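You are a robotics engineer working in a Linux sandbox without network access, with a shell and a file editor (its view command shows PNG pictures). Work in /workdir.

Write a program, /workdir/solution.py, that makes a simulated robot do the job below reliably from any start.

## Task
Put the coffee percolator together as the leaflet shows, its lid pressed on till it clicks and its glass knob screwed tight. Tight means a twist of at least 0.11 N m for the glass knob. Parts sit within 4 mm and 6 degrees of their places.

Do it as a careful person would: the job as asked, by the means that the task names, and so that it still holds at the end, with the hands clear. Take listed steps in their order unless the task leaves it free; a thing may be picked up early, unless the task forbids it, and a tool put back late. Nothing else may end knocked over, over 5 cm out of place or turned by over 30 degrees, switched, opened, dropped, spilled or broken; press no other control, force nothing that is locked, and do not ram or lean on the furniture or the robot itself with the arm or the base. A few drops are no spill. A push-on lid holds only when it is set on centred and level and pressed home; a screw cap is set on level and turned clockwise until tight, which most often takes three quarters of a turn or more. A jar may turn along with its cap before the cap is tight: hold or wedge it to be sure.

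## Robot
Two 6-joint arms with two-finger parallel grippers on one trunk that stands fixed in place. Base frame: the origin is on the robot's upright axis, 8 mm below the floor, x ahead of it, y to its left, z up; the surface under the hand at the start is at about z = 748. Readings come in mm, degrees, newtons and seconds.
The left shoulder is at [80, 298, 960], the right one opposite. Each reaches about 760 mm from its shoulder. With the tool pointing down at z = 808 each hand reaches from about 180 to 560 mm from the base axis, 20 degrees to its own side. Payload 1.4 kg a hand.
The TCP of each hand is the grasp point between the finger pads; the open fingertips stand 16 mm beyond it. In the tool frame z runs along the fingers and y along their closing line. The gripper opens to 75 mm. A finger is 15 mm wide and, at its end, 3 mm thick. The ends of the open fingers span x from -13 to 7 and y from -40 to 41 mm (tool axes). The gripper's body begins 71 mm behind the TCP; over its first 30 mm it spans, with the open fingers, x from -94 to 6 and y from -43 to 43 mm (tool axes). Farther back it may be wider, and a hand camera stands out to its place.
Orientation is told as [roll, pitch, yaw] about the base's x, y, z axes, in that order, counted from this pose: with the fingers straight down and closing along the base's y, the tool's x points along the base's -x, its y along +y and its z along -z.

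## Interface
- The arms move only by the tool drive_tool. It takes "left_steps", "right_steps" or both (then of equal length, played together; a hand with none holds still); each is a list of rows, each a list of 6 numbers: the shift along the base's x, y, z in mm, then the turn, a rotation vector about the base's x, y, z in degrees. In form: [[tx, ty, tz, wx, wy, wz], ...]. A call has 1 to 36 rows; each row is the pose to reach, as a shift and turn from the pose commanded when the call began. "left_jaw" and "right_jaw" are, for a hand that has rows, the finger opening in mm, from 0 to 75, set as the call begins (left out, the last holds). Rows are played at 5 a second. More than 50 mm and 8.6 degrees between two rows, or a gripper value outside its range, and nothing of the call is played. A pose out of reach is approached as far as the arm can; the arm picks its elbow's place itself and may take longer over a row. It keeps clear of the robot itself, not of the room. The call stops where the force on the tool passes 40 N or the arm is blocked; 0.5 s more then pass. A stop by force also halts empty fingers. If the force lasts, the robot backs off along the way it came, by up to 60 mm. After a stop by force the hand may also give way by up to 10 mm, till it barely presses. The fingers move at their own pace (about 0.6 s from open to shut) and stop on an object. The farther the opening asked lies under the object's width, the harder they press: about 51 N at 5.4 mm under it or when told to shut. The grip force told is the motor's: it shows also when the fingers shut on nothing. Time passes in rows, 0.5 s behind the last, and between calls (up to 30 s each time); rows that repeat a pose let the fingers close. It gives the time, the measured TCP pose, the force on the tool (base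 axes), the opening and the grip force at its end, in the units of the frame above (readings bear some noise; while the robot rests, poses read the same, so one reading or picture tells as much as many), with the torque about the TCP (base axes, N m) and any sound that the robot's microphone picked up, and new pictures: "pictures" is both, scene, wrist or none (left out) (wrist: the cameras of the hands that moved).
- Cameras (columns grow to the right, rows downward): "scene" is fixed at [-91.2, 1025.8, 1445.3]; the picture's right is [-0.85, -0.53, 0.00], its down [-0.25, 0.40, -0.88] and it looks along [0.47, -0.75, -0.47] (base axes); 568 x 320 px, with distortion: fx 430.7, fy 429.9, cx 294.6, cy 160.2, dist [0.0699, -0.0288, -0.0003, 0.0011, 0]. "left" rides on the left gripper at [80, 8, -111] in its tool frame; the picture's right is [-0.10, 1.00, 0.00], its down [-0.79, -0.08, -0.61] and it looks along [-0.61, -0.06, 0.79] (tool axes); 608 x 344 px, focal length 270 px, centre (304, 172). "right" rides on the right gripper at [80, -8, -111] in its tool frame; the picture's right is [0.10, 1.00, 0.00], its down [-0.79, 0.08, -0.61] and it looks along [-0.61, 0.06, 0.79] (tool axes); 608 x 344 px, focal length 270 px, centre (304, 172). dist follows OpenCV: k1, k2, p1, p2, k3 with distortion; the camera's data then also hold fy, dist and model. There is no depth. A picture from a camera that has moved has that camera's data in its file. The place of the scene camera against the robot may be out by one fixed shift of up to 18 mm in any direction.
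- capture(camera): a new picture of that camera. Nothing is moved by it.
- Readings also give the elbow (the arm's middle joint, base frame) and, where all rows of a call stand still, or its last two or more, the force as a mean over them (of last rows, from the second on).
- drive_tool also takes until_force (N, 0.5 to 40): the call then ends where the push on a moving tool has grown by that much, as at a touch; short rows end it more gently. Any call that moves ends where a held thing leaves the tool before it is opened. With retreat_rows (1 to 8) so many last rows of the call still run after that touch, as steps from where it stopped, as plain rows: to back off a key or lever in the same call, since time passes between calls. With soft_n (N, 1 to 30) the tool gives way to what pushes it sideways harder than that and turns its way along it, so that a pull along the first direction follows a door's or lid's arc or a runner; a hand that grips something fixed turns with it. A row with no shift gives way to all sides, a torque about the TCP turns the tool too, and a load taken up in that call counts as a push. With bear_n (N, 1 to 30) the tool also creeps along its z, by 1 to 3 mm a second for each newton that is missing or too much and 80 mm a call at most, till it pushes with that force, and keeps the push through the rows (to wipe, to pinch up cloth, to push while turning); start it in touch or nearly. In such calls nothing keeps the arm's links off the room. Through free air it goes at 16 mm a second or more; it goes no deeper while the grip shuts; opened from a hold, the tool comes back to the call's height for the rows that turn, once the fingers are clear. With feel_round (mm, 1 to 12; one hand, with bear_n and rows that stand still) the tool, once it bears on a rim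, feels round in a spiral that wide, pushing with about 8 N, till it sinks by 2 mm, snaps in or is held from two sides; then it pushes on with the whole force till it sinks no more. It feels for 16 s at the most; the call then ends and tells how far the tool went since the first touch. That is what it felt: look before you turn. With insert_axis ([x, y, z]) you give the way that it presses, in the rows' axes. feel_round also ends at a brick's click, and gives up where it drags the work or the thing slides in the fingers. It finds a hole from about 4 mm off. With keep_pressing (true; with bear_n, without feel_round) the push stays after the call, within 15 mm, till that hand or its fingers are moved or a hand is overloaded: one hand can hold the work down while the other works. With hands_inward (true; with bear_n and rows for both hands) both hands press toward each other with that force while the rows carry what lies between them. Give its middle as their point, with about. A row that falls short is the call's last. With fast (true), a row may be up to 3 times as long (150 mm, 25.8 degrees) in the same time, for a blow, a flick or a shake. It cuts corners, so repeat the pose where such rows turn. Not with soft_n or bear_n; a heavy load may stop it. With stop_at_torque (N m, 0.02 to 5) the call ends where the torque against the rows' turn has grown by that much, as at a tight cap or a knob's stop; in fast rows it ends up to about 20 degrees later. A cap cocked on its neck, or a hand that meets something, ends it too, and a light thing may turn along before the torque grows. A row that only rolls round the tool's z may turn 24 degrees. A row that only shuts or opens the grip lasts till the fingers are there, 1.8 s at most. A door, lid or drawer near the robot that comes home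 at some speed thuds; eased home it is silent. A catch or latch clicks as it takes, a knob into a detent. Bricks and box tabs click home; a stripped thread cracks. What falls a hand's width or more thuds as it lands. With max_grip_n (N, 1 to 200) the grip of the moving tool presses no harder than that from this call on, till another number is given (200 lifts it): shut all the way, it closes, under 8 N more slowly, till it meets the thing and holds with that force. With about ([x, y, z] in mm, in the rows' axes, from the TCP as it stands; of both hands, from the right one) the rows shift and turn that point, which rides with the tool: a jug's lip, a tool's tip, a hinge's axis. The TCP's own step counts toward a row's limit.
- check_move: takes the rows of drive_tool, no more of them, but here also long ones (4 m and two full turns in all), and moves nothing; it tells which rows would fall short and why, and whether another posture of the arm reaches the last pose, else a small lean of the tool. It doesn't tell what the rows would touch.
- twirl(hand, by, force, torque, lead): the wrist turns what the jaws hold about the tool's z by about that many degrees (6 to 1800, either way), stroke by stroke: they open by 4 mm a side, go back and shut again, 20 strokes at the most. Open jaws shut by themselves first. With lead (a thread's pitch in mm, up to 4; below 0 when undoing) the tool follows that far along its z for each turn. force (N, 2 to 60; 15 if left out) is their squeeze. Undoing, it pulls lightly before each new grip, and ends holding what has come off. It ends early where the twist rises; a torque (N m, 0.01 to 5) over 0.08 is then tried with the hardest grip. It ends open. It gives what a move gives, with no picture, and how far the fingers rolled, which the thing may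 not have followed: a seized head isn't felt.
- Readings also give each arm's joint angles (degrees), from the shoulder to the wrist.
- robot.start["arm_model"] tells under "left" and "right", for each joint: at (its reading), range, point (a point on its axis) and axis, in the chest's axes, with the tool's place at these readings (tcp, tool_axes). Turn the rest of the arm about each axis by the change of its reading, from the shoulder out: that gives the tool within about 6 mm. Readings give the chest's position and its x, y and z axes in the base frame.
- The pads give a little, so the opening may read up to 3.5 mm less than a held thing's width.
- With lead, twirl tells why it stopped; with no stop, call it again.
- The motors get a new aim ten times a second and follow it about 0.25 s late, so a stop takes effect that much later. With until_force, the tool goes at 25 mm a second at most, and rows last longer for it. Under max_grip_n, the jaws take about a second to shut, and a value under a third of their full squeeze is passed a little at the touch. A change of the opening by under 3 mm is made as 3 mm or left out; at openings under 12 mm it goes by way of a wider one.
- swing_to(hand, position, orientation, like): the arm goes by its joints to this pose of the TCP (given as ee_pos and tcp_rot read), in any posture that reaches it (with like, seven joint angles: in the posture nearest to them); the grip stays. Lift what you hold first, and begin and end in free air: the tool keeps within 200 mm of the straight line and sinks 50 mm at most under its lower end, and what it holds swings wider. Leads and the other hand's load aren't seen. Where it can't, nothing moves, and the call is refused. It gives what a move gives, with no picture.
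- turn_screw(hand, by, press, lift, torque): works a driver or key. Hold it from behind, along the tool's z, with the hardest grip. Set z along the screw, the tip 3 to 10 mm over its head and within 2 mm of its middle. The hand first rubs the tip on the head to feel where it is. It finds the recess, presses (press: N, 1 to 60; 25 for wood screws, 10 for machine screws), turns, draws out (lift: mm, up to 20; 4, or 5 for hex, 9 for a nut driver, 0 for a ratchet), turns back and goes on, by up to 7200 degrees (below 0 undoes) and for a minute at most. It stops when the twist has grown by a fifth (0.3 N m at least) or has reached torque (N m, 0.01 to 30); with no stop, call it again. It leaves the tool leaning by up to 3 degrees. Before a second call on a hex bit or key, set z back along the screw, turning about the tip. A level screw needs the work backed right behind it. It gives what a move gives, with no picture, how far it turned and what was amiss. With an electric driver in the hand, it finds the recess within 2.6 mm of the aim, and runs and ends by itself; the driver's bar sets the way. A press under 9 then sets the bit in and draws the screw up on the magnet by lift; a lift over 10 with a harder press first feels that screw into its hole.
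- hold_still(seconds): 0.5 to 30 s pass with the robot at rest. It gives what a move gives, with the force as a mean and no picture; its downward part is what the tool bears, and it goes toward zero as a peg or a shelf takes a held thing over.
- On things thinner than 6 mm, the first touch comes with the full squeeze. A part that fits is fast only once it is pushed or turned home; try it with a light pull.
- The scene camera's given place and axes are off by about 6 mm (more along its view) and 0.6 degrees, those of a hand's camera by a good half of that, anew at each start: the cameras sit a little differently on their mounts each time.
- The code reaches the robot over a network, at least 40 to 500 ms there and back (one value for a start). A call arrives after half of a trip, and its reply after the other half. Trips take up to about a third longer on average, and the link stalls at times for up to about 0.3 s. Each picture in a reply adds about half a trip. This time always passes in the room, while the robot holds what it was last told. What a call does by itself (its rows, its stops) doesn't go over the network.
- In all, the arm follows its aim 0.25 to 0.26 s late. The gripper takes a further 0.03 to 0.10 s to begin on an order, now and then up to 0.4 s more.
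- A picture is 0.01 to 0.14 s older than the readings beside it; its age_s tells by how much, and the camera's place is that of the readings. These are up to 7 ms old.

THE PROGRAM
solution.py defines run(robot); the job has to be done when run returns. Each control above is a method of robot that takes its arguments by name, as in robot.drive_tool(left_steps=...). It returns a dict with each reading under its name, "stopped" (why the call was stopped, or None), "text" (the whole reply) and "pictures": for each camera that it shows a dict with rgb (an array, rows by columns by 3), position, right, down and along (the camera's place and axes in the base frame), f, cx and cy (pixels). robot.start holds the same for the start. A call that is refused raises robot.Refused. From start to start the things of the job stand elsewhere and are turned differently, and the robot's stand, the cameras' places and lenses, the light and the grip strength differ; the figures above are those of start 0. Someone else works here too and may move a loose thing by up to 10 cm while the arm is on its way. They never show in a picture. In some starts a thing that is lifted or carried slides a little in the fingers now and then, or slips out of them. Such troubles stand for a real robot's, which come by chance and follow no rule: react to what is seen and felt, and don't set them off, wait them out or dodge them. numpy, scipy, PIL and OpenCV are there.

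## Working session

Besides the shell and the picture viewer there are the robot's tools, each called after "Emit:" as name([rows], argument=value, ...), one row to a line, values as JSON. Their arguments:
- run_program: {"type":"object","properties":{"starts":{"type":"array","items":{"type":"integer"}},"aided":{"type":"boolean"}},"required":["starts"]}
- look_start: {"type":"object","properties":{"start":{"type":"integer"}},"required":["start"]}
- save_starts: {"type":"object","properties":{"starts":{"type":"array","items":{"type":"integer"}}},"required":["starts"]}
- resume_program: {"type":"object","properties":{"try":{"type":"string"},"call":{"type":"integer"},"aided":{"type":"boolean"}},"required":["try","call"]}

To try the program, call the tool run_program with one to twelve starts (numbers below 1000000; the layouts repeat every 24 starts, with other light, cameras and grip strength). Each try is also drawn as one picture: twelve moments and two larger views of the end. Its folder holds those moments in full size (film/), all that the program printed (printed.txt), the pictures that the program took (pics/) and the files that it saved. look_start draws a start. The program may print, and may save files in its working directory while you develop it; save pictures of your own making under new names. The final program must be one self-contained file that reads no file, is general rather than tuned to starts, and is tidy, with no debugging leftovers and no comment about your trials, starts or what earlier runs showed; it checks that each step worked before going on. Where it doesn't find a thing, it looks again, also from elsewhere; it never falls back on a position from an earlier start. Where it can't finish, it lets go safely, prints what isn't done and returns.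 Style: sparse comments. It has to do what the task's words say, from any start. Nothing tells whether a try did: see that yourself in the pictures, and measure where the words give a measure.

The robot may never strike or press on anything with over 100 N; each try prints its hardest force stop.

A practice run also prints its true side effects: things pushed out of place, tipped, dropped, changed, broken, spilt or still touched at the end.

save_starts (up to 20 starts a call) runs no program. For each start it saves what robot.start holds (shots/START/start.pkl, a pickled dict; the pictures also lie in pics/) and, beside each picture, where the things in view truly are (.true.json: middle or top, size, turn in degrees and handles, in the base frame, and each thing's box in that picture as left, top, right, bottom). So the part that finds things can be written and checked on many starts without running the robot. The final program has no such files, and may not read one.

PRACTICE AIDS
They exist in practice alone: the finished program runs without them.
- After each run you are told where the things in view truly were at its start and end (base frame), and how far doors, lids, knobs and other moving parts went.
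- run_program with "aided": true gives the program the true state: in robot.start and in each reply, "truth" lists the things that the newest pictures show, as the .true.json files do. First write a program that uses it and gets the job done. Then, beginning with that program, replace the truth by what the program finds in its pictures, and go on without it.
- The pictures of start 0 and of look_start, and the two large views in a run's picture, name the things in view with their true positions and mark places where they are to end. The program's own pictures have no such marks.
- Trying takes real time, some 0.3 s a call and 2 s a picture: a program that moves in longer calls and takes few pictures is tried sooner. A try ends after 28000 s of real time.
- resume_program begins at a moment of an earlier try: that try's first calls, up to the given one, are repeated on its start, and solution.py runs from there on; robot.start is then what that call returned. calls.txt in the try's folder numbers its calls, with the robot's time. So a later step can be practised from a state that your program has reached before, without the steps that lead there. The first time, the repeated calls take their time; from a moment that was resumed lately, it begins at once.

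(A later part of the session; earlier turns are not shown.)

View /workdir/pics/m.png

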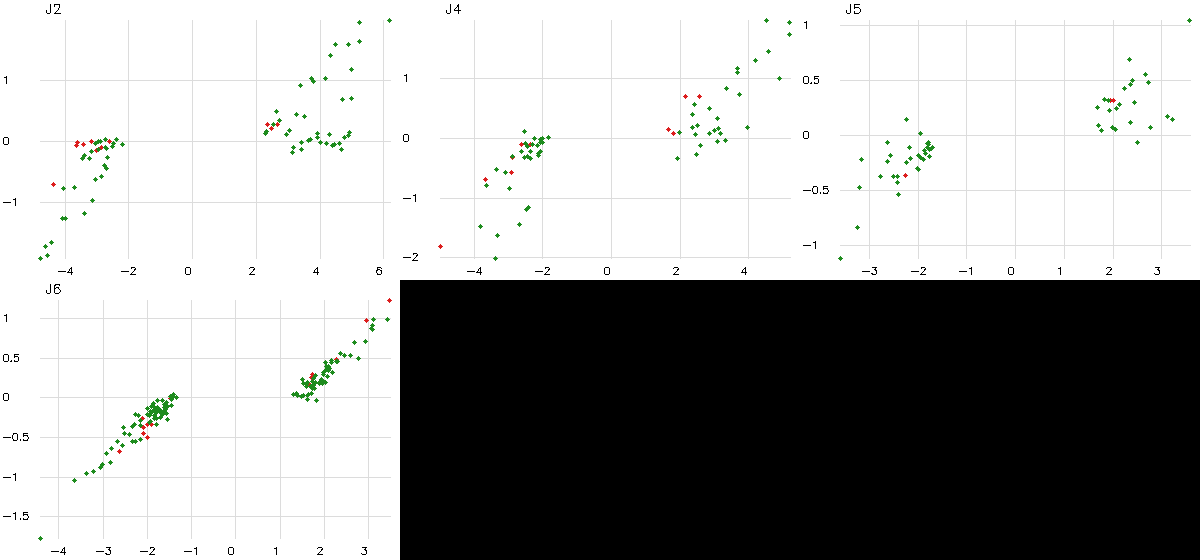

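```bash
cd /workdir && ls -la . mod dev && wc -l mod/* dev/*
```

```text
.:
total 480
drwxr-xr-x 10 agent agent   4096 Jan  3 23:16 .
drwxr-xr-x 22 root  root    4096 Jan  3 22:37 ..
drwxr-xr-x  2 agent agent   4096 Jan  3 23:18 __pycache__
-rw-r--r--  1 agent agent   2653 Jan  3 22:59 a.txt
-rw-r--r--  1 agent agent   2659 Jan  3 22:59 b.txt
-rw-r--r--  1 agent agent     87 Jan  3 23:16 build.sh
-rw-r--r--  1 agent agent   1629 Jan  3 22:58 cal1.py
-rw-r--r--  1 agent agent   1478 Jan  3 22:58 cal2.py
-rw-r--r--  1 agent agent   3844 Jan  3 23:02 cal3.py
-rw-r--r--  1 agent agent   3136 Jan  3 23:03 cal4.py
-rw-r--r--  1 agent agent   3382 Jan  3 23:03 cal5.py
drwxr-xr-x  2 agent agent   4096 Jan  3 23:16 dev
-rw-r--r--  1 agent agent   3094 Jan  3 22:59 fing.py
-rw-r--r--  1 agent agent   5970 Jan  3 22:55 geo.py
-rw-r--r--  1 agent agent    914 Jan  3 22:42 kin.py
drwxr-xr-x  2 agent agent   4096 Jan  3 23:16 mod
-rw-r--r--  1 agent agent    715 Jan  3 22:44 mont.py
-rw-r--r--  1 agent agent   2149 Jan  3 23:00 mount.pkl
drwxr-xr-x  2 agent agent   4096 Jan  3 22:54 pics
-rw-r--r--  1 agent agent   1234 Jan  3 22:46 plot.py
-rw-r--r--  1 agent agent 310880 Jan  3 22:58 res.pkl
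drwxr-xr-x 30 agent agent   4096 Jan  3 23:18 runs
drwxr-xr-x 26 agent agent   4096 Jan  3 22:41 shots
-rw-r--r--  1 agent agent    403 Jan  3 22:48 show.py
-rw-r--r--  1 agent agent  58678 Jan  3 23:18 solution.py
drwxr-xr-x  2 agent agent   4096 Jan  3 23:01 src
drwxr-xr-x  3 agent agent   4096 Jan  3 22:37 start0
-rw-r--r--  1 agent agent    565 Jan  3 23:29 t.py
-rw-r--r--  1 agent agent    981 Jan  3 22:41 tab.py

dev:
total 32
drwxr-xr-x  2 agent agent 4096 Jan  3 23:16 .
drwxr-xr-x 10 agent agent 4096 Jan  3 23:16 ..
-rw-r--r--  1 agent agent 1363 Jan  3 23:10 detect_test.py
-rw-r--r--  1 agent agent 1513 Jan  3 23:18 head.py
-rw-r--r--  1 agent agent 1627 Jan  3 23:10 lib.py
-rw-r--r--  1 agent agent  649 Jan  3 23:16 sh.py
-rw-r--r--  1 agent agent  585 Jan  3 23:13 taps.py
-rw-r--r--  1 agent agent  637 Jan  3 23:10 x6.py

mod:
total 80
drwxr-xr-x  2 agent agent  4096 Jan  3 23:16 .
drwxr-xr-x 10 agent agent  4096 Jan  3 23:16 ..
-rw-r--r--  1 agent agent  2288 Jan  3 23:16 00_base.py
-rw-r--r--  1 agent agent  5397 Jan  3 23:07 10_shapes.py
-rw-r--r--  1 agent agent  5193 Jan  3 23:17 20_kin.py
-rw-r--r--  1 agent agent  5994 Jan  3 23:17 25_arm.py
-rw-r--r--  1 agent agent 15268 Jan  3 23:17 30_see.py
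-rw-r--r--  1 agent agent  7316 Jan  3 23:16 40_scene.py
-rw-r--r--  1 agent agent  6225 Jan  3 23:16 50_plan.py
-rw-r--r--  1 agent agent  9484 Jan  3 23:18 60_job.py
  100 mod/00_base.py
  118 mod/10_shapes.py
  111 mod/20_kin.py
  127 mod/25_arm.py
  311 mod/30_see.py
  150 mod/40_scene.py
  146 mod/50_plan.py
  179 mod/60_job.py
   27 dev/detect_test.py
   25 dev/head.py
   31 dev/lib.py
   12 dev/sh.py
   12 dev/taps.py
   12 dev/x6.py
 1361 total
```

```bash
cd /workdir && cat mod/00_base.py mod/10_shapes.py mod/20_kin.py
```

```text
"""Assembles the coffee percolator with two arms, guided by the hand cameras.

Lengths are in mm, angles in degrees, poses are 4x4 matrices in the base frame.
"""
from dataclasses import dataclass, field
from functools import cached_property, lru_cache
from itertools import product

import cv2
import numpy as np
from scipy.spatial import cKDTree
from scipy.spatial.transform import Rotation

RAD = np.pi / 180
UP = np.array([0.0, 0.0, 1.0])
DOWNWARD = np.diag([-1.0, 1.0, -1.0, 1.0])
norm = np.linalg.norm


class Setback(Exception):
    """A step did not work out."""


# ---------------------------------------------------------------- geometry

def unit(v):
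    return v / (norm(v, axis=-1, keepdims=True) + 1e-12)


def pose(shift=(0, 0, 0), turn=(0, 0, 0)):
    X = np.eye(4)
    X[:3, :3] = cv2.Rodrigues(np.array(turn, float) * RAD)[0]
    X[:3, 3] = shift
    return X


def motion(step):
    return pose(step[:3], step[3:])


def twist(X):
    return np.r_[X[:3, 3], Rotation.from_matrix(X[:3, :3]).as_rotvec(degrees=True)]


def inv(X):
    return np.linalg.inv(X)


def apply(X, points):
    return np.asarray(points) @ X[:3, :3].T + X[:3, 3]


def shifted(X, shift):
    return pose(shift) @ X


def skew(v):
    return np.array([[0, -v[2], v[1]], [v[2], 0, -v[0]], [-v[1], v[0], 0]])


def carry(source, target):
    """Maps a small motion given in one frame to the same motion in another."""
    X = inv(target) @ source
    M = np.zeros((6, 6))
    M[:3, :3] = M[3:, 3:] = X[:3, :3]
    M[:3, 3:] = skew(X[:3, 3]) @ X[:3, :3] * RAD
    return M


def tool_pose(place, heading, pitch):
    return pose(place, (0, 0, heading)) @ pose(turn=(0, -pitch, 0)) @ DOWNWARD


def bearing(v):
    return np.arctan2(v[..., 1], v[..., 0]) / RAD


def direction(angle):
    angle = np.asarray(angle) * RAD
    return np.stack([np.cos(angle), np.sin(angle), 0 * angle], -1)


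def tilt(X):
    return np.arccos(np.clip(X[2, 2], -1, 1)) / RAD


def between(A, B, share):
    X = pose(turn=twist(B @ inv(A))[3:] * share) @ A
    X[:3, 3] = A[:3, 3] + (B[:3, 3] - A[:3, 3]) * share
    return X


def grid(*axes):
    return np.stack(np.meshgrid(*axes, indexing="ij"), -1).reshape(-1, len(axes)).astype(float)


def span(reach, step):
    return np.arange(-reach, reach + step / 2, step)


# ---------------------------------------------------------------- the parts

BLUE, GOLD, RED, GREY, WIRE, TABLE = range(8, 14)
POT_HEIGHT = 150.0


@dataclass(eq=False)
class Shape:
    """A solid of revolution. Its rims, walls and faces are indices into the (r, z) profile."""
    name: str
    profile: np.ndarray
    rims: tuple
    walls: tuple
    faces: tuple
    colour: int

    def __post_init__(self):
        self.profile = np.array(self.profile, float)
        self.radius, self.height = self.profile.max(0)

    def hides(self, points, eye):
        length = norm(eye - points, axis=1, keepdims=True)
        ray = (eye - points) / length
        r, z = self.profile.T
        dr, dz = (np.roll(self.profile, -1, 0) - self.profile).T
        dz = np.where(abs(dz) < 1e-3, 1e-3, dz)
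        r0, r1 = r + dr / dz * (points[:, 2:] - z), dr / dz * ray[:, 2:]
        a = (ray[:, :2] ** 2).sum(1, keepdims=True) - r1 * r1
        b = (points[:, :2] * ray[:, :2]).sum(1, keepdims=True) - r0 * r1
        c = (points[:, :2] ** 2).sum(1, keepdims=True) - r0 * r0
        disc = b * b - a * c
        hidden = np.zeros(len(points), bool)
        for sign in (-1, 1):
            t = (-b + sign * np.sqrt(np.maximum(disc, 0))) / (a + 1e-12)
            s = (points[:, 2:] + t * ray[:, 2:] - z) / dz
            hidden |= ((disc > 0) & (t > 0.5) & (t < length) & (s >= 0) & (s <= 1)).any(1)
        return hidden

    def edges(self, eye, step):
        """Points and tangents of the edges that are seen from the eye."""
        points, tangents = [], []
        for i in self.rims:
            r, z = self.profile[i]
            n = int(np.clip(2 * np.pi * r / step, 8, 160))
            angle = bearing(eye) + (np.arange(n) + 0.5) * 360 / n
            points.append(r * direction(angle) + z * UP)
            tangents.append(direction(angle + 90))
        away = norm(eye[:2]) + 1e-6
        for i in self.walls:
            (r, z), (dr, dz) = self.profile[i], self.profile[i + 1] - self.profile[i]
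            cosine = (r + dr / dz * (eye[2] - z)) / away
            if abs(cosine) < 1:
                n = int(np.clip(np.hypot(dr, dz) * away / norm(eye) / step, 1, 40))
                s = (np.arange(n)[:, None] + 0.5) / n
                for sign in (-1, 1):
                    out = direction(bearing(eye) + sign * np.arccos(cosine) / RAD)
                    points.append((r + s * dr) * out + (z + s * dz) * UP)
                    tangents.append(np.tile(unit(dr * out + dz * UP), (n, 1)))
        points, tangents = np.vstack(points), np.vstack(tangents)
        seen = ~self.hides(points, eye)
        return points[seen], tangents[seen]

    @cached_property
    def skin(self):
        spots = [self.profile[i] * (1 - s) + self.profile[i + 1] * s for i in self.faces for s in (0.3, 0.7)]
        return np.vstack([r * direction(np.arange(0, 360, 30) + 15 * k) + z * UP for k, (r, z) in enumerate(spots)])

    @cached_property
    def hull(self):
        return np.vstack([r * direction(np.arange(0, 360, 20)) + z * UP for r, z in self.profile])

    @lru_cache(maxsize=4000)
    def pattern(self, away, above):
        """Edges, coloured spots and surrounding table as seen from a camera at (away, 0, above)."""
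        eye = np.array([away, 0.0, above])
        around = (self.radius + 8) * direction(np.arange(0, 360, 24))
        step = np.clip(self.radius / 5, 2, 10)
        return *self.edges(eye, step), self.skin[~self.hides(self.skin, eye)], around[~self.hides(around, eye)]


POT = Shape("pot", [(0, 0), (55, 0), (55, 146.7), (56, 146.7), (56, 150), (52.4, 150), (52.4, 90), (52.4, 3), (0, 3)],
            (1, 3, 4, 5), (1,), (1, 5), BLUE)
STEM = Shape("stem", [(0, 0), (34, 1), (22, 8), (3.9, 12), (3.9, 63), (7.2, 63), (7.2, 66), (3.9, 66), (3.9, 154.5),
                      (2, 157), (0, 157)], (1, 5, 6, 9), (3, 7, 8), (1, 2), GREY)
SPRING = Shape("spring", [(5, 0), (7.3, 0), (7.3, 20), (5, 20)], (1, 2), (1,), (1, 2), WIRE)
BASKET = Shape("basket", [(4.5, 0), (45, 0), (45, 40), (43.7, 40), (43.7, 2), (7.5, 2), (7.5, 38.8), (4.5, 38.8)],
               (1, 2, 3, 6, 7), (1, 5), (3, 4), GREY)
FILTER = Shape("filter", [(8, 0), (38, 0), (38, 30.3), (39.5, 30.3), (39.5, 33), (36.5, 33), (36.5, 2), (10.8, 2),
                          (10.8, 33), (8, 33)], (1, 3, 4, 5, 7, 8), (1, 7), (1, 5, 6), GOLD)
PLATE = Shape("plate", [(4.3, 0), (46, 0), (46, 3), (11, 3), (11, 14), (4.3, 14)], (1, 2, 3, 4, 5), (3,), (2,), GREY)
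LID = Shape("lid", [(50, 0), (50, 10.3), (57, 10.3), (22, 23), (12.8, 23), (12.8, 38), (8.8, 38), (8.8, 20)],
            (2, 5, 6), (4,), (2,), BLUE)
RING = Shape("seal ring", [(14.6, 0), (21, 0), (21, 8), (14.6, 8)], (0, 1, 2, 3), (1,), (1, 2), RED)
KNOB = Shape("knob", [(0, 0), (18, 0), (18, 13.6), (20.3, 13.6), (20.3, 24.6), (0, 24.6)], (1, 3, 4), (1, 3), (3, 4), GREY)
PARTS = (STEM, SPRING, BASKET, FILTER, PLATE, LID, RING, KNOB)


@dataclass(eq=False)
class Thing:
    """A part at a pose, with the pose expected of it and how far it may lie from that."""
    shape: Shape
    X: np.ndarray
    slack: tuple = (60, 60, 0.2, 0.1, 0.1, 1)
    on_table: bool = True
    expected: np.ndarray = field(init=False)

    def __post_init__(self):
        self.expected = self.X.copy()

    @property
    def foot(self):
        return self.X[:3, 3]

    @property
    def top(self):
        return apply(self.X, self.shape.height * UP)


# ---------------------------------------------------------------- the arms' build

JOINT_POINTS = np.array([(60, 0, 919.1), (80, 0, 960), (80, 0, 1224), (325, 0, 1284), (325, 0, 1210), (325, 0, 1210)])
JOINT_AXES = np.array([(0, 0, 1), (0, 1, 0), (0, 1, 0), (0, 1, 0), (-1, 0, 0), (0, 0, -1)], float)
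LINKS = [pose(step) for step in np.diff(np.vstack([JOINT_POINTS, (281, 0, 1043.7)]), axis=0)]
UPPER_ARM, FOREARM, FULL_STRETCH = 264.0, np.hypot(245, 60), 503.0
JOINT_LOW = np.array([-120, -60, -75, -140, -80, -112])
JOINT_HIGH = np.array([120, 112, 70, -5, 80, 112])

# A finger in the tool frame, y counted from its pad.
FINGER_EDGE = np.array([(6, 20.64, -45), (6, 14.4, -30), (6, 10.19, -20), (6, 6.18, -10), (6, 4.5, 0), (6, 1.83, 15),
                        (6, 0.67, 16), (6, -0.78, 16), (-5, -0.66, 16), (-13, -0.81, 7), (-27, -0.4, -11),
                        (-42, 0.68, -28)]) - (-0.8, 0, 3.2)
FINGER_PIECES = (np.vstack([FINGER_EDGE[3:11], (-27, 4, -14)]),
                 np.array([(6.8, -0.7, -13), (6.8, 6.2, -13), (-27, -0.4, -14), (-27, 4, -14), (6.8, 28, -59),
                           (6.8, 0, -71), (6.8, 20, -71), (-55, 0, -43), (-55, 14, -58), (-55, 0, -71)]),
                 np.array([(-55, 0, -43), (-95, 0, -54), (-95, 6, -54), (-55, 14, -58), (-55, 14, -71), (-95, 0, -71),
                           (-55, 0, -71), (-95, 6, -71)]))
HAND_PIECES = (grid((-94, 6), (-44, 44), (-101, -70)), grid((-80, -8), (-36, 36), (-200, -101)))
CAMERA_PIECES = (grid((62, 100), (-22, 22), (-132, -96)), grid((-8, 80), (-16, 16), (-150, -122)))


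def hand_pieces(opening):
    return [(piece + (0, opening / 2, 0)) * (1, sign, 1) for piece in FINGER_PIECES for sign in (-1, 1)] + list(HAND_PIECES)


def chain(side, q, errors=None):
    """The frames of the six joints and of the tool, each with a small error of its own if given."""
    X = pose(JOINT_POINTS[0] + (0, 300 * side, 0))
    frames = []
    for i in range(7):
        if errors is not None:
            X = X @ motion(errors[6 * i:6 * i + 6])
        frames.append(X)
        if i < 6:
            X = X @ pose(turn=JOINT_AXES[i] * q[i]) @ LINKS[i]
        if i == 5:
            X = X @ DOWNWARD
    return frames


def solve_joints(side, X):
    """Joint angles of the ideal arm for tool poses, and how far these stretch it."""
    wrist = X[..., :3, 3] - 44 * X[..., :3, 0] - 166.3 * X[..., :3, 2] - (60, 300 * side, 960)
    q1 = bearing(wrist)
    R = X[..., :3, :3] @ DOWNWARD[:3, :3]
    out, across = (np.einsum("...i,...ij->...j", direction(q1 + turn), R) for turn in (0, 90))
    lean = np.arctan2(out[..., 2], R[..., 2, 2])
    q5 = np.arcsin(np.clip(across[..., 2], -1, 1))
    q6 = -np.arctan2(across[..., 0], across[..., 1])
    r, z = norm(wrist[..., :2], axis=-1) - 20 + 74 * np.sin(lean), wrist[..., 2] + 74 * np.cos(lean)
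    stretch = np.hypot(r, z)
    q2 = np.arctan2(r, z) - np.arccos(np.clip((stretch ** 2 + UPPER_ARM ** 2 - FOREARM ** 2) / (2 * stretch * UPPER_ARM), -1, 1))
    q3 = np.arccos(np.clip((stretch ** 2 - UPPER_ARM ** 2 - FOREARM ** 2) / (2 * UPPER_ARM * FOREARM), -1, 1)) - np.arctan2(245, 60)
    return np.stack([q1 * RAD, q2, q3, lean - q2 - q3, q5, q6], -1) / RAD, stretch


def link_error_weights():
    """Inverse covariance of the link errors. Most lies in the wrist, and leaves the TCP right at one posture."""
    sigma = np.tile([0.6, 0.6, 0.6, 0.3, 0.2, 0.2], (7, 1))
    sigma[3, 4], sigma[4, 3], sigma[5, 5], sigma[6, 1], sigma[0, 4] = 2.5, 1.5, 2.0, 2.5, 0.4
    frames = chain(0, [0, 26, 4, -30, 0, 0])
    spread = np.eye(42)
    for i in (3, 4, 5):
        spread[:3, 6 * i + 3:6 * i + 6] = -carry(frames[i], pose(frames[6][:3, 3]))[:3, 3:]
    spread *= sigma.ravel()
    return inv(spread @ spread.T)


LINK_ERROR_WEIGHTS = link_error_weights()


def camera_pose(picture):
    X = pose(picture["position"])
    X[:3, :3] = Rotation.from_matrix(np.array([picture[k] for k in ("right", "down", "along")]).T).as_matrix()
    return X


class Limb:
    """What is known of one arm's true build."""

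    def __init__(self, name, start):
        self.name = name
        self.side = 1 if name == "left" else -1
        self.root = np.array([60.0, 300.0 * self.side, 0.0])
        self.errors = np.zeros(42)
        self.mount = self.told_mount = inv(self.read_pose(start)) @ camera_pose(start["pictures"][name])
        self.table_tint = None

    def read_pose(self, reply):
        X = pose(reply[self.name + "_ee_pos"])
        X[:3, :3] = Rotation.from_euler("xyz", reply[self.name + "_tcp_rot"], degrees=True).as_matrix()
        return X @ DOWNWARD

    def read_joints(self, reply):
        return solve_joints(self.side, self.read_pose(reply))[0]

    def tool_at(self, q):
        return chain(self.side, q, self.errors)[6]

    def joints_for(self, X):
        """The joint readings at which the tool truly is at X, or None."""
        ideal = X
        for _ in range(6):
            q, stretch = solve_joints(self.side, ideal)
            ideal = X @ inv(self.tool_at(q)) @ chain(self.side, q)[6]
        if 170 < stretch < FULL_STRETCH + 6 and (q > JOINT_LOW - 1).all() and (q < JOINT_HIGH + 1).all():
            return q
        return None
```

```bash
cd /workdir && cat mod/25_arm.py mod/30_see.py
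```

```text
# ---------------------------------------------------------------- moving

# How far an aim must lead each joint to overcome its friction, turning backward and forward.
FRICTION = np.array([(0.35, 1.6, 1.1, 1.05, 0.95, 0.7), (0.35, 1.2, 1.1, 1.05, 0.95, 0.7)])
STIFFNESS = np.array([80, 80, 80, 15, 10, 10]) * 1000 * RAD
TAP_FLOOR = np.array([(0.8, 2.5, 1.6, 2.0, 1.7, 1.3), (0.8, 2.0, 0.9, 1.8, 1.7, 1.3)])
TAP_SCATTER = np.array([0.1, 0.1, 0.25, 0.08, 0.06, 0.1])
TAP_GAIN = 0.5
JOINTS = np.arange(6)


class Body:
    """The robot, with its newest readings."""

    def __init__(self, robot):
        self.robot, self.reply = robot, robot.start

    def call(self, control, **arguments):
        self.reply = {**self.reply, **getattr(self.robot, control)(**arguments)}
        return self.reply


class Arm(Limb):
    def __init__(self, name, body):
        super().__init__(name, body.reply)
        self.body = body
        self.aim = None
        self.friction, self.tap_floor = FRICTION.copy(), TAP_FLOOR.copy()

    @property
    def q(self):
        return self.read_joints(self.body.reply)

    @property
    def tool(self):
        return self.tool_at(self.q)

    @property
    def opening(self):
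        return self.body.reply[self.name + "_opening"]

    def levers(self, q, point):
        """The motion of a point that rides with the tool, for a degree of each joint."""
        frames = chain(self.side, q, self.errors)
        at = pose(apply(frames[6], point))
        return np.array([carry(frame, at)[:, 3:] @ axis for frame, axis in zip(frames, JOINT_AXES)]).T

    def lead_for(self, q, point, force):
        """How far the aims must lead the joints for the tool to push with this force."""
        return self.levers(q, point)[:3].T @ force / RAD / STIFFNESS

    def rest(self):
        """Makes the present pose the commanded one."""
        reply = self.body.reply
        self.aim = self.read_pose(reply)
        self.body.call("swing_to", hand=self.name, position=reply[self.name + "_ee_pos"],
                       orientation=reply[self.name + "_tcp_rot"], like=reply[self.name + "_joint angles"])

    def play(self, aims, jaw=None, **options):
        if self.aim is None:
            self.rest()
        if jaw is not None:
            options[self.name + "_jaw"] = float(jaw)
        for first in range(0, len(aims), 36):
            poses = [chain(self.side, q)[6] for q in aims[first:first + 36]]
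            rows = [[*(X[:3, 3] - self.aim[:3, 3]), *twist(X @ inv(self.aim))[3:]] for X in poses]
            reply = self.body.call("drive_tool", fast=True, **{self.name + "_steps": rows}, **options)
            self.aim = poses[-1]
            if reply["stopped"] or "approached as far" in reply["text"]:
                self.aim = None
                raise Setback(reply["stopped"] or "a pose was out of reach")

    def follow(self, track, jaw=None, push=None, free=True, **options):
        """Runs through joint readings, leading each joint against its friction."""
        steps = np.diff(np.vstack([self.q, track]), axis=0)
        way = np.tanh(steps / (abs(steps).max(1, keepdims=True) + 1e-6) / 0.03)
        aims = list(track + way * np.where(way > 0, self.friction[1], self.friction[0]))
        aims += [aims[-1], track[-1]]
        if push is not None:
            aims = [q + self.lead_for(q, *push) for q in aims]
        self.play(aims, jaw, **options)
        if free and push is None:
            log('move', self.name, track, way, self.friction.copy(), self.q)  # DEV
            short = ((track[-1] - self.q) * way[-1]).clip(-0.6, 0.6) * (abs(steps[-3:].sum(0)) > 0.8)
            self.friction[(way[-1] > 0).astype(int), JOINTS] += 0.3 * short

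    def move(self, *goals, step=40, **options):
        """Takes the tool through the goals in straight lines."""
        track, start = [], self.tool
        for goal in goals:
            turn = norm(twist(goal @ inv(start))[3:])
            count = int(np.ceil(max(norm(goal[:3, 3] - start[:3, 3]), 6 * turn) / step))
            shares = np.arange(1, count + 1) / count
            if goal is goals[-1]:
                shares = np.r_[shares[:-1], 1 - 0.3 / count, 1]
            track += [self.joints_for(between(start, goal, share)) for share in shares]
            start = goal
        if track[-1] is None:
            raise Setback("a pose is out of reach")
        self.follow(np.array([q for q in track if q is not None]), **options)

    def nudge(self, goal, point, allowed):
        """Taps single joints until the point is where it would be with the tool at the goal."""
        allowed = np.array(allowed, float)
        for _ in range(14):
            q, tool = self.q, self.tool
            error = np.r_[apply(goal, point) - apply(tool, point), twist(goal @ inv(tool))[3:]] / allowed
            if abs(error[:3]).max() < 1 and abs(error[3:]).max() < 2:
                return True
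            levers = self.levers(q, point) / allowed[:, None]
            plans = []
            for used in product((0, 1), repeat=6):
                turn = np.linalg.solve((levers * used).T @ (levers * used) + 0.02 * np.eye(6), (levers * used).T @ error)
                scatter = levers * used * (TAP_SCATTER + 0.2 * abs(turn))
                plans.append((norm(levers @ turn - error) ** 2 + norm(scatter) ** 2, turn))
            turn = min(plans[1:], key=lambda plan: plan[0])[1].clip(-1.5, 1.5)
            way, floors = np.sign(turn), ((turn > 0).astype(int), JOINTS)
            self.play([q + way * self.tap_floor[floors] + turn / TAP_GAIN, q + turn])
            went = (self.q - q) * way
            log('tap', self.name, turn, self.tap_floor[floors].copy(), went, error * allowed)  # DEV
            self.tap_floor[floors] += abs(way) * np.where(went < 0.06, 0.25, (0.5 * (abs(turn) - went) / TAP_GAIN).clip(-0.3, 0.3))
        return False

    def grip(self, opening, force=200):
        self.play([solve_joints(self.side, self.aim)[0]] * 3, opening, max_grip_n=force)


# ---------------------------------------------------------------- seeing

def ramp(x, low, high):
    return np.clip((x - low) / (high - low), 0, 1)


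@dataclass(eq=False)
class Station:
    """Where a picture was taken from."""
    arm: Limb
    q: np.ndarray
    fix: np.ndarray = field(default_factory=lambda: np.zeros(6))

    def frames(self):
        return chain(self.arm.side, self.q, self.arm.errors)

    def camera(self):
        return self.frames()[6] @ motion(self.fix) @ self.arm.mount


class View:
    """A hand camera's picture."""

    def __init__(self, reply, arm, other):
        picture = reply["pictures"][arm.name]
        self.rgb, self.f = picture["rgb"], picture["f"]
        self.centre = np.array([picture["cx"], picture["cy"]]) - 0.5
        self.arm, self.opening = arm, reply[arm.name + "_opening"]
        self.station = Station(arm, solve_joints(arm.side, camera_pose(picture) @ inv(arm.told_mount))[0])
        self.other = Station(other, other.read_joints(reply))
        self.other_opening = reply[other.name + "_opening"]
        rgb = self.rgb.astype("f4")
        grey = rgb.mean(2, keepdims=True)
        self.image = cv2.GaussianBlur(2 * rgb - grey, (0, 0), 0.5)
        self.light = cv2.GaussianBlur(grey, (0, 0), 3) + 20
        self.update()

    def update(self):
        self.X = self.station.camera()
        blocked = np.zeros(self.rgb.shape[:2], "u1")
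        beside = inv(self.X) @ self.other.frames()[6]
        pieces = [apply(inv(self.arm.mount), piece) for piece in hand_pieces(self.opening)[:-1]]
        pieces += [apply(beside, piece) for piece in hand_pieces(self.other_opening) + list(CAMERA_PIECES)]
        for piece in pieces:
            if piece[:, 2].min() > 5:
                cv2.fillConvexPoly(blocked, cv2.convexHull(self.project(piece).round().astype("i4")), 1)
        blocked[[0, -1]] = blocked[:, [0, -1]] = 1
        self.clear = cv2.dilate(blocked, np.ones((7, 7), "u1")) == 0

    @property
    def tool(self):
        return self.X @ inv(self.arm.mount)

    def project(self, points):
        return self.centre + self.f * points[..., :2] / np.maximum(points[..., 2:], 1)

    def pixels(self, points):
        return self.project(apply(inv(self.X), points))

    def index(self, uv):
        rows, columns = self.clear.shape
        return np.clip(uv[..., 1] + 0.5, 0, rows - 1).astype(int), np.clip(uv[..., 0] + 0.5, 0, columns - 1).astype(int)

    def without(self, things):
        """The clear pixels that none of these things covers."""
        covered = np.zeros(self.clear.shape, "u1")
        for thing in things:
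            rings = apply(inv(self.X) @ thing.X, thing.shape.hull).reshape(-1, 18, 3)
            for pair in np.concatenate([rings[:-1], rings[1:]], 1):
                if pair[:, 2].min() > 5:
                    cv2.fillConvexPoly(covered, cv2.convexHull(self.project(pair).round().astype("i4")), 1)
        return self.clear & (cv2.dilate(covered, np.ones((5, 5), "u1")) == 0)

    def tint(self):
        """Warmth, greenness and brightness."""
        r, g, b = np.log(cv2.GaussianBlur(self.rgb.astype("f4"), (0, 0), 0.9) + 6).transpose(2, 0, 1)
        return np.dstack([r - b, g - (r + b) / 2, (r + g + b) / 3])

    @cached_property
    def layers(self):
        """Edge strength in eight directions, then how well each of the parts' colours fits."""
        smooth = cv2.GaussianBlur(self.image, (0, 0), 0.6)
        gx, gy = (cv2.Sobel(smooth, -1, *order, scale=1 / 8) / self.light[..., None] for order in ((1, 0), (0, 1)))
        xx, yy, xy = (cv2.GaussianBlur(p.mean(2), (0, 0), 0.7) for p in (gx * gx, gy * gy, gx * gy))
        total = xx + yy + 0.014 ** 2
        edges = [np.maximum(((xx - yy) * np.cos(a) + 2 * xy * np.sin(a)) / total, 0) ** 2 for a in np.arange(8) * np.pi / 4]
        edges = [e - cv2.blur(e, (21, 21)) for e in edges]
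        return (np.array(edges + self.colours()) * 127).astype("i1")

    def colours(self):
        warm, green, bright = cv2.split(self.tint() - self.arm.table_tint)
        rough = np.sqrt(cv2.GaussianBlur((bright - cv2.GaussianBlur(bright, (0, 0), 3)) ** 2, (0, 0), 1.5))
        blue = ramp(-warm, 0.2, 0.4) * ramp(-green, 0.03, 0.06)
        gold = ramp(warm, 0.15, 0.3) * ramp(green, 0.01, 0.05)
        red = ramp(warm, 0.1, 0.3) * ramp(-green, 0.06, 0.14)
        grey = ramp(-warm, 0.03, 0.08) * ramp(warm, -0.32, -0.24) * ramp(bright, -1.3, -0.9)
        wire = ramp(-abs(warm + 0.05), -0.2, -0.12) * ramp(rough, 0.02, 0.06) * ramp(bright, -1.1, -0.7)
        table = ramp(-abs(warm - 0.01), -0.075, -0.045) * ramp(-abs(green), -0.03, -0.018) * ramp(bright, -0.7, -0.5)
        return [blue, gold, red, grey, wire, table * ramp(-rough, -0.08, -0.04)]

    def on_plane(self, height):
        """Where each pixel's ray meets a level plane."""
        rows, columns = self.clear.shape
        uv = grid(np.arange(rows), np.arange(columns))[:, ::-1]
        rays = np.c_[(uv - self.centre) / self.f, np.ones(len(uv))] @ self.X[:3, :3].T
        reach = (height - self.X[2, 3]) / np.minimum(rays[:, 2:], -1e-3)
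        return (self.X[:3, 3] + rays * reach).reshape(rows, columns, 3)

    def match(self, Z, points, tangents, sigma, contrast=0.04):
        """Ties model edges, placed by Z in the camera's frame, to the nearest edges of the picture."""
        x = apply(Z, points)
        uv = self.project(x)
        along = unit(self.project(apply(Z, points + 0.1 * tangents)) - uv)
        normal = along[:, ::-1] * (1, -1)
        offsets = span(round(12 * sigma) / 4 + 0.75, 0.25)
        lines = uv[:, None] + normal[:, None] * offsets[:, None]
        values = sum(cv2.remap(self.image, (lines + along[:, None] * k).astype("f4"), None, cv2.INTER_LINEAR,
                               borderMode=cv2.BORDER_REPLICATE) for k in (-1.5, -0.5, 0.5, 1.5)) / 4
        slope = norm(values[:, 4:] - values[:, :-4], axis=2) / 3 ** 0.5 / self.light[self.index(uv)][:, None]
        before, middle, after, offsets = slope[:, :-2], slope[:, 1:-1], slope[:, 2:], offsets[3:-3]
        merit = (middle > before) * (middle >= after) * middle ** 2 / (middle ** 2 + contrast ** 2)
        merit *= np.exp(-0.5 * (offsets / sigma) ** 2)
        best = np.arange(len(uv)), merit.argmax(1)
        bend = np.minimum(before[best] - 2 * middle[best] + after[best], -1e-6)
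        gap = offsets[best[1]] + np.clip(0.125 * (before[best] - after[best]) / bend, -0.2, 0.2)
        pull = np.c_[normal, -(normal * x[:, :2]).sum(1) / x[:, 2]] * (self.f / x[:, 2:]) @ Z[:3, :3]
        J = np.c_[pull, np.cross(points, pull) * RAD]
        weight = merit[best] / (1 + merit[best].sum() / 30) / max(sigma, 0.8) ** 2
        return Sighting(self.station, Z, J.T @ (J * weight[:, None]), J.T @ (weight * gap), merit[best].mean(), len(uv))

    def sight(self, thing, sigma, others=()):
        Z = inv(self.X) @ thing.X
        eye = inv(Z)[:3, 3]
        points, tangents = thing.shape.edges(eye, 2.5 * norm(eye - thing.shape.height * UP) / self.f)
        x = apply(Z, points)
        seen = self.clear[self.index(self.project(x))] & (x[:, 2] > 20)
        for other in others:
            if other is not thing and seen.any():
                into = inv(other.X) @ thing.X
                seen[seen] = ~other.shape.hides(apply(into, points[seen]), apply(into, eye))
        if seen.sum() < 8:
            return None
        sighting = self.match(Z, points[seen], tangents[seen], sigma)
        sighting.thing, sighting.share = thing, seen.mean()
        return sighting

    def votes(self, shape, places, clear):
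        """For an upright shape at each place: sums and counts of its edges, its colour and table around it."""
        sums = np.zeros((2, 3, len(places)))
        into = inv(self.X).astype("f4")
        middle = apply(into, places + shape.height / 2 * UP)
        margin = self.f * shape.radius / np.maximum(middle[:, 2:], 1)
        near = (middle[:, 2] > 50) & (norm(middle, axis=1) < 620) & (abs(self.project(middle) - self.centre) < self.centre + margin).all(1)
        eye = self.X[:3, 3] - places
        bins = (norm(eye[:, :2], axis=1) // 30) * 100 + np.clip(eye[:, 2] // 30, 0, 99)
        for key in np.unique(bins[near]):
            chosen = np.flatnonzero(near & (bins == key))
            points, tangents, skin, around = shape.pattern(key // 100 * 30 + 15, key % 100 * 30 + 15)
            facing = bearing(eye[chosen])
            axes = np.stack([direction(facing), direction(facing + 90), np.tile(UP, (len(chosen), 1))], 1) @ into[:3, :3].T
            origin = apply(into, places[chosen])[:, None]
            uv = self.project(origin + points @ axes)
            slant = bearing(self.project(origin + (points + 0.1 * tangents) @ axes) - uv)
            groups = ((uv, np.round(slant / 22.5 + 4).astype(int) % 8), (self.project(origin + skin @ axes), shape.colour),
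                      (self.project(origin + around @ axes), TABLE))
            for k, (spots, layer) in enumerate(groups):
                rows, columns = self.index(spots)
                seen = clear[rows, columns] / max(rows.shape[1], 1)
                sums[:, k, chosen] = (self.layers[layer, rows, columns] * seen).sum(1) / 127, seen.sum(1)
        return sums * np.minimum(330 / norm(middle, axis=1), 1) ** 2


@dataclass(eq=False)
class Sighting:
    """The normal equations of a thing's pose in one picture, about the pose Z."""
    station: Station
    Z: np.ndarray
    H: np.ndarray
    b: np.ndarray
    quality: float
    count: int
    thing: Thing = None
    share: float = 1.0
    misfit: float = 0.0


STATION_SLACK = np.array([0.5, 0.5, 0.5, 0.1, 0.1, 0.1])


def adjust(sightings, table, arms=(), slack=1.0, doubt=np.inf):
    """One least-squares step for the things, the stations and the given arms. Returns the table's height."""
    things, stations = (list(dict.fromkeys(getattr(s, key) for s in sightings)) for key in ("thing", "station"))
    slots, size = {}, 1
    for block in things + stations + list(arms):
        width = 42 if block in arms else 6
        slots[block], size = np.arange(size, size + width), size + width
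    H, b = np.zeros((size, size)), np.zeros(size)

    def add(where, J, weight, pull):
        H[np.ix_(where, where)] += J.T @ weight @ J
        b[where] += J.T @ pull

    H[0, 0] = 1e-3 if arms else 1e9
    for thing in things:
        if thing.on_table:
            thing.expected[2, 3] = table
        weight = np.diag(np.array(thing.slack, float) ** -2)
        J = np.c_[np.eye(6), [0, 0, -thing.on_table, 0, 0, 0]]
        add(np.r_[slots[thing], 0], J, weight, weight @ twist(inv(thing.X) @ thing.expected))
    for station in stations:
        weight = np.diag((STATION_SLACK * slack) ** -2)
        add(slots[station], np.eye(6), weight, -weight @ station.fix)
    for arm in arms:
        add(slots[arm], np.eye(42), LINK_ERROR_WEIGHTS, -LINK_ERROR_WEIGHTS @ arm.errors)
    frames = {station: station.frames() for station in stations}
    for s in sightings:
        station, links = s.station, frames[s.station]
        error = twist(inv(links[6] @ motion(station.fix) @ station.arm.mount @ s.Z) @ s.thing.X)
        pull = s.b - s.H @ error
        s.misfit = pull @ np.linalg.solve(s.H + 1e-3 * np.eye(6), pull) + norm(station.fix / STATION_SLACK / slack) ** 2
        where, J = [slots[s.thing], slots[station]], [np.eye(6), -carry(links[6], s.thing.X)]
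        if station.arm in arms:
            where.append(slots[station.arm])
            J += [-carry(link, s.thing.X) for link in links]
        trust = 1 / (1 + s.misfit / doubt)
        add(np.concatenate(where), np.hstack(J), s.H * trust, pull * trust)
    step = np.linalg.solve(H, b)
    for thing in things:
        thing.X = thing.X @ motion(step[slots[thing]])
    for station in stations:
        station.fix = station.fix + step[slots[station]]
    for arm in arms:
        arm.errors = arm.errors + step[slots[arm]]
    return table + step[0]


def fit(views, things, table, others=(), sigmas=(3, 2, 1.5, 1, 0.8, 0.8), slack=2.0):
    """Draws the things onto their edges in the views."""
    sightings = []
    for sigma in sigmas:
        sightings = [s for view in views for thing in things if (s := view.sight(thing, sigma, [*things, *others]))]
        adjust(sightings, table, slack=slack)
        for view in views:
            view.X = view.station.camera()
    return sightings


def quality(sightings, thing):
    own = [s for s in sightings if s.thing is thing]
    return sum(s.quality * s.count for s in own) / (sum(s.count for s in own) + 3)


def fit_mount(views):
    """Finds where a camera truly sits on its hand, from the outline of the fingers."""
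    arm = views[0].arm
    given = inv(arm.mount)
    Z = given
    ends = list(zip(FINGER_EDGE[:-1], FINGER_EDGE[1:], (10, 8, 8, 6, 8, 1, 3, 8, 10, 14, 14)))
    points = np.vstack([a + (np.arange(n)[:, None] + 0.5) / n * (b - a) for a, b, n in ends])
    tangents = np.vstack([np.tile(unit(b - a), (n, 1)) for a, b, n in ends])
    J = carry(np.eye(4), arm.mount)
    weight = J.T @ np.diag(np.array([3, 3, 3, 0.3, 0.3, 0.3]) ** -2.0) @ J
    for sigma in (10, 8, 6, 4, 3, 2, 2, 1.5, 1, 1, 0.8):
        found = [view.match(Z, (points + (0, view.opening / 2, 0)) * flip, tangents * flip, sigma, 0.2)
                 for view in views for flip in ((1, 1, 1), (1, -1, 1))]
        pull = sum(s.b for s in found) + weight @ twist(inv(Z) @ given)
        Z = Z @ motion(np.linalg.solve(sum(s.H for s in found) + weight, pull))
    arm.mount = inv(Z)


def fit_table_tint(views, table):
    """The commonest warm tint in the middle of the work area is the table's."""
    samples = []
    for view in views:
        inside = (abs(view.on_plane(table)[..., :2] - (480, 20)) < (190, 240)).all(2)
        samples.append(view.tint()[inside & view.clear])
    samples = np.vstack(samples)
    samples = samples[(samples[:, 0] > -0.05) & (samples[:, 2] > np.percentile(samples[:, 2], 90) - 0.5)]
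    tint = np.median(samples, 0)
    for width in (0.1, 0.05, 0.03):
        tint = np.median(samples[abs(samples[:, 0] - tint[0]) < width], 0)
    views[0].arm.table_tint = tint


def likeness(views, shape, places, others=()):
    """How well an upright shape at each of the places fits the views, from 0 to about 1."""
    sums, counts = sum(view.votes(shape, places, view.without(others)) for view in views)
    edges, colour, around = np.maximum(sums, 0) / (counts + 0.15)
    return 2 * edges * (0.05 + 0.95 * colour) * (0.3 + 0.7 * around)


def likely_places(views, shape, places):
    """Those places at which at least one view, and a fair share of all, shows the shape's colour."""
    hits, seen = np.zeros((2, len(places)))
    for view in views:
        at = view.index(view.pixels(places + shape.skin.mean(0)))
        size = int(shape.radius * 1.3) | 1
        hits += view.clear[at] & (cv2.blur(view.layers[shape.colour].astype("u1"), (size, size))[at] > 15)
        seen += view.clear[at]
    return places[hits > 0.3 * seen]


def peaks(places, scores, count, apart):
    found = []
    scores = scores.copy()
    while len(found) < count and len(scores) and scores.max() > 0:
        found.append(places[scores.argmax()])
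        scores[norm(places - found[-1], axis=1) < apart] = 0
    return found
```

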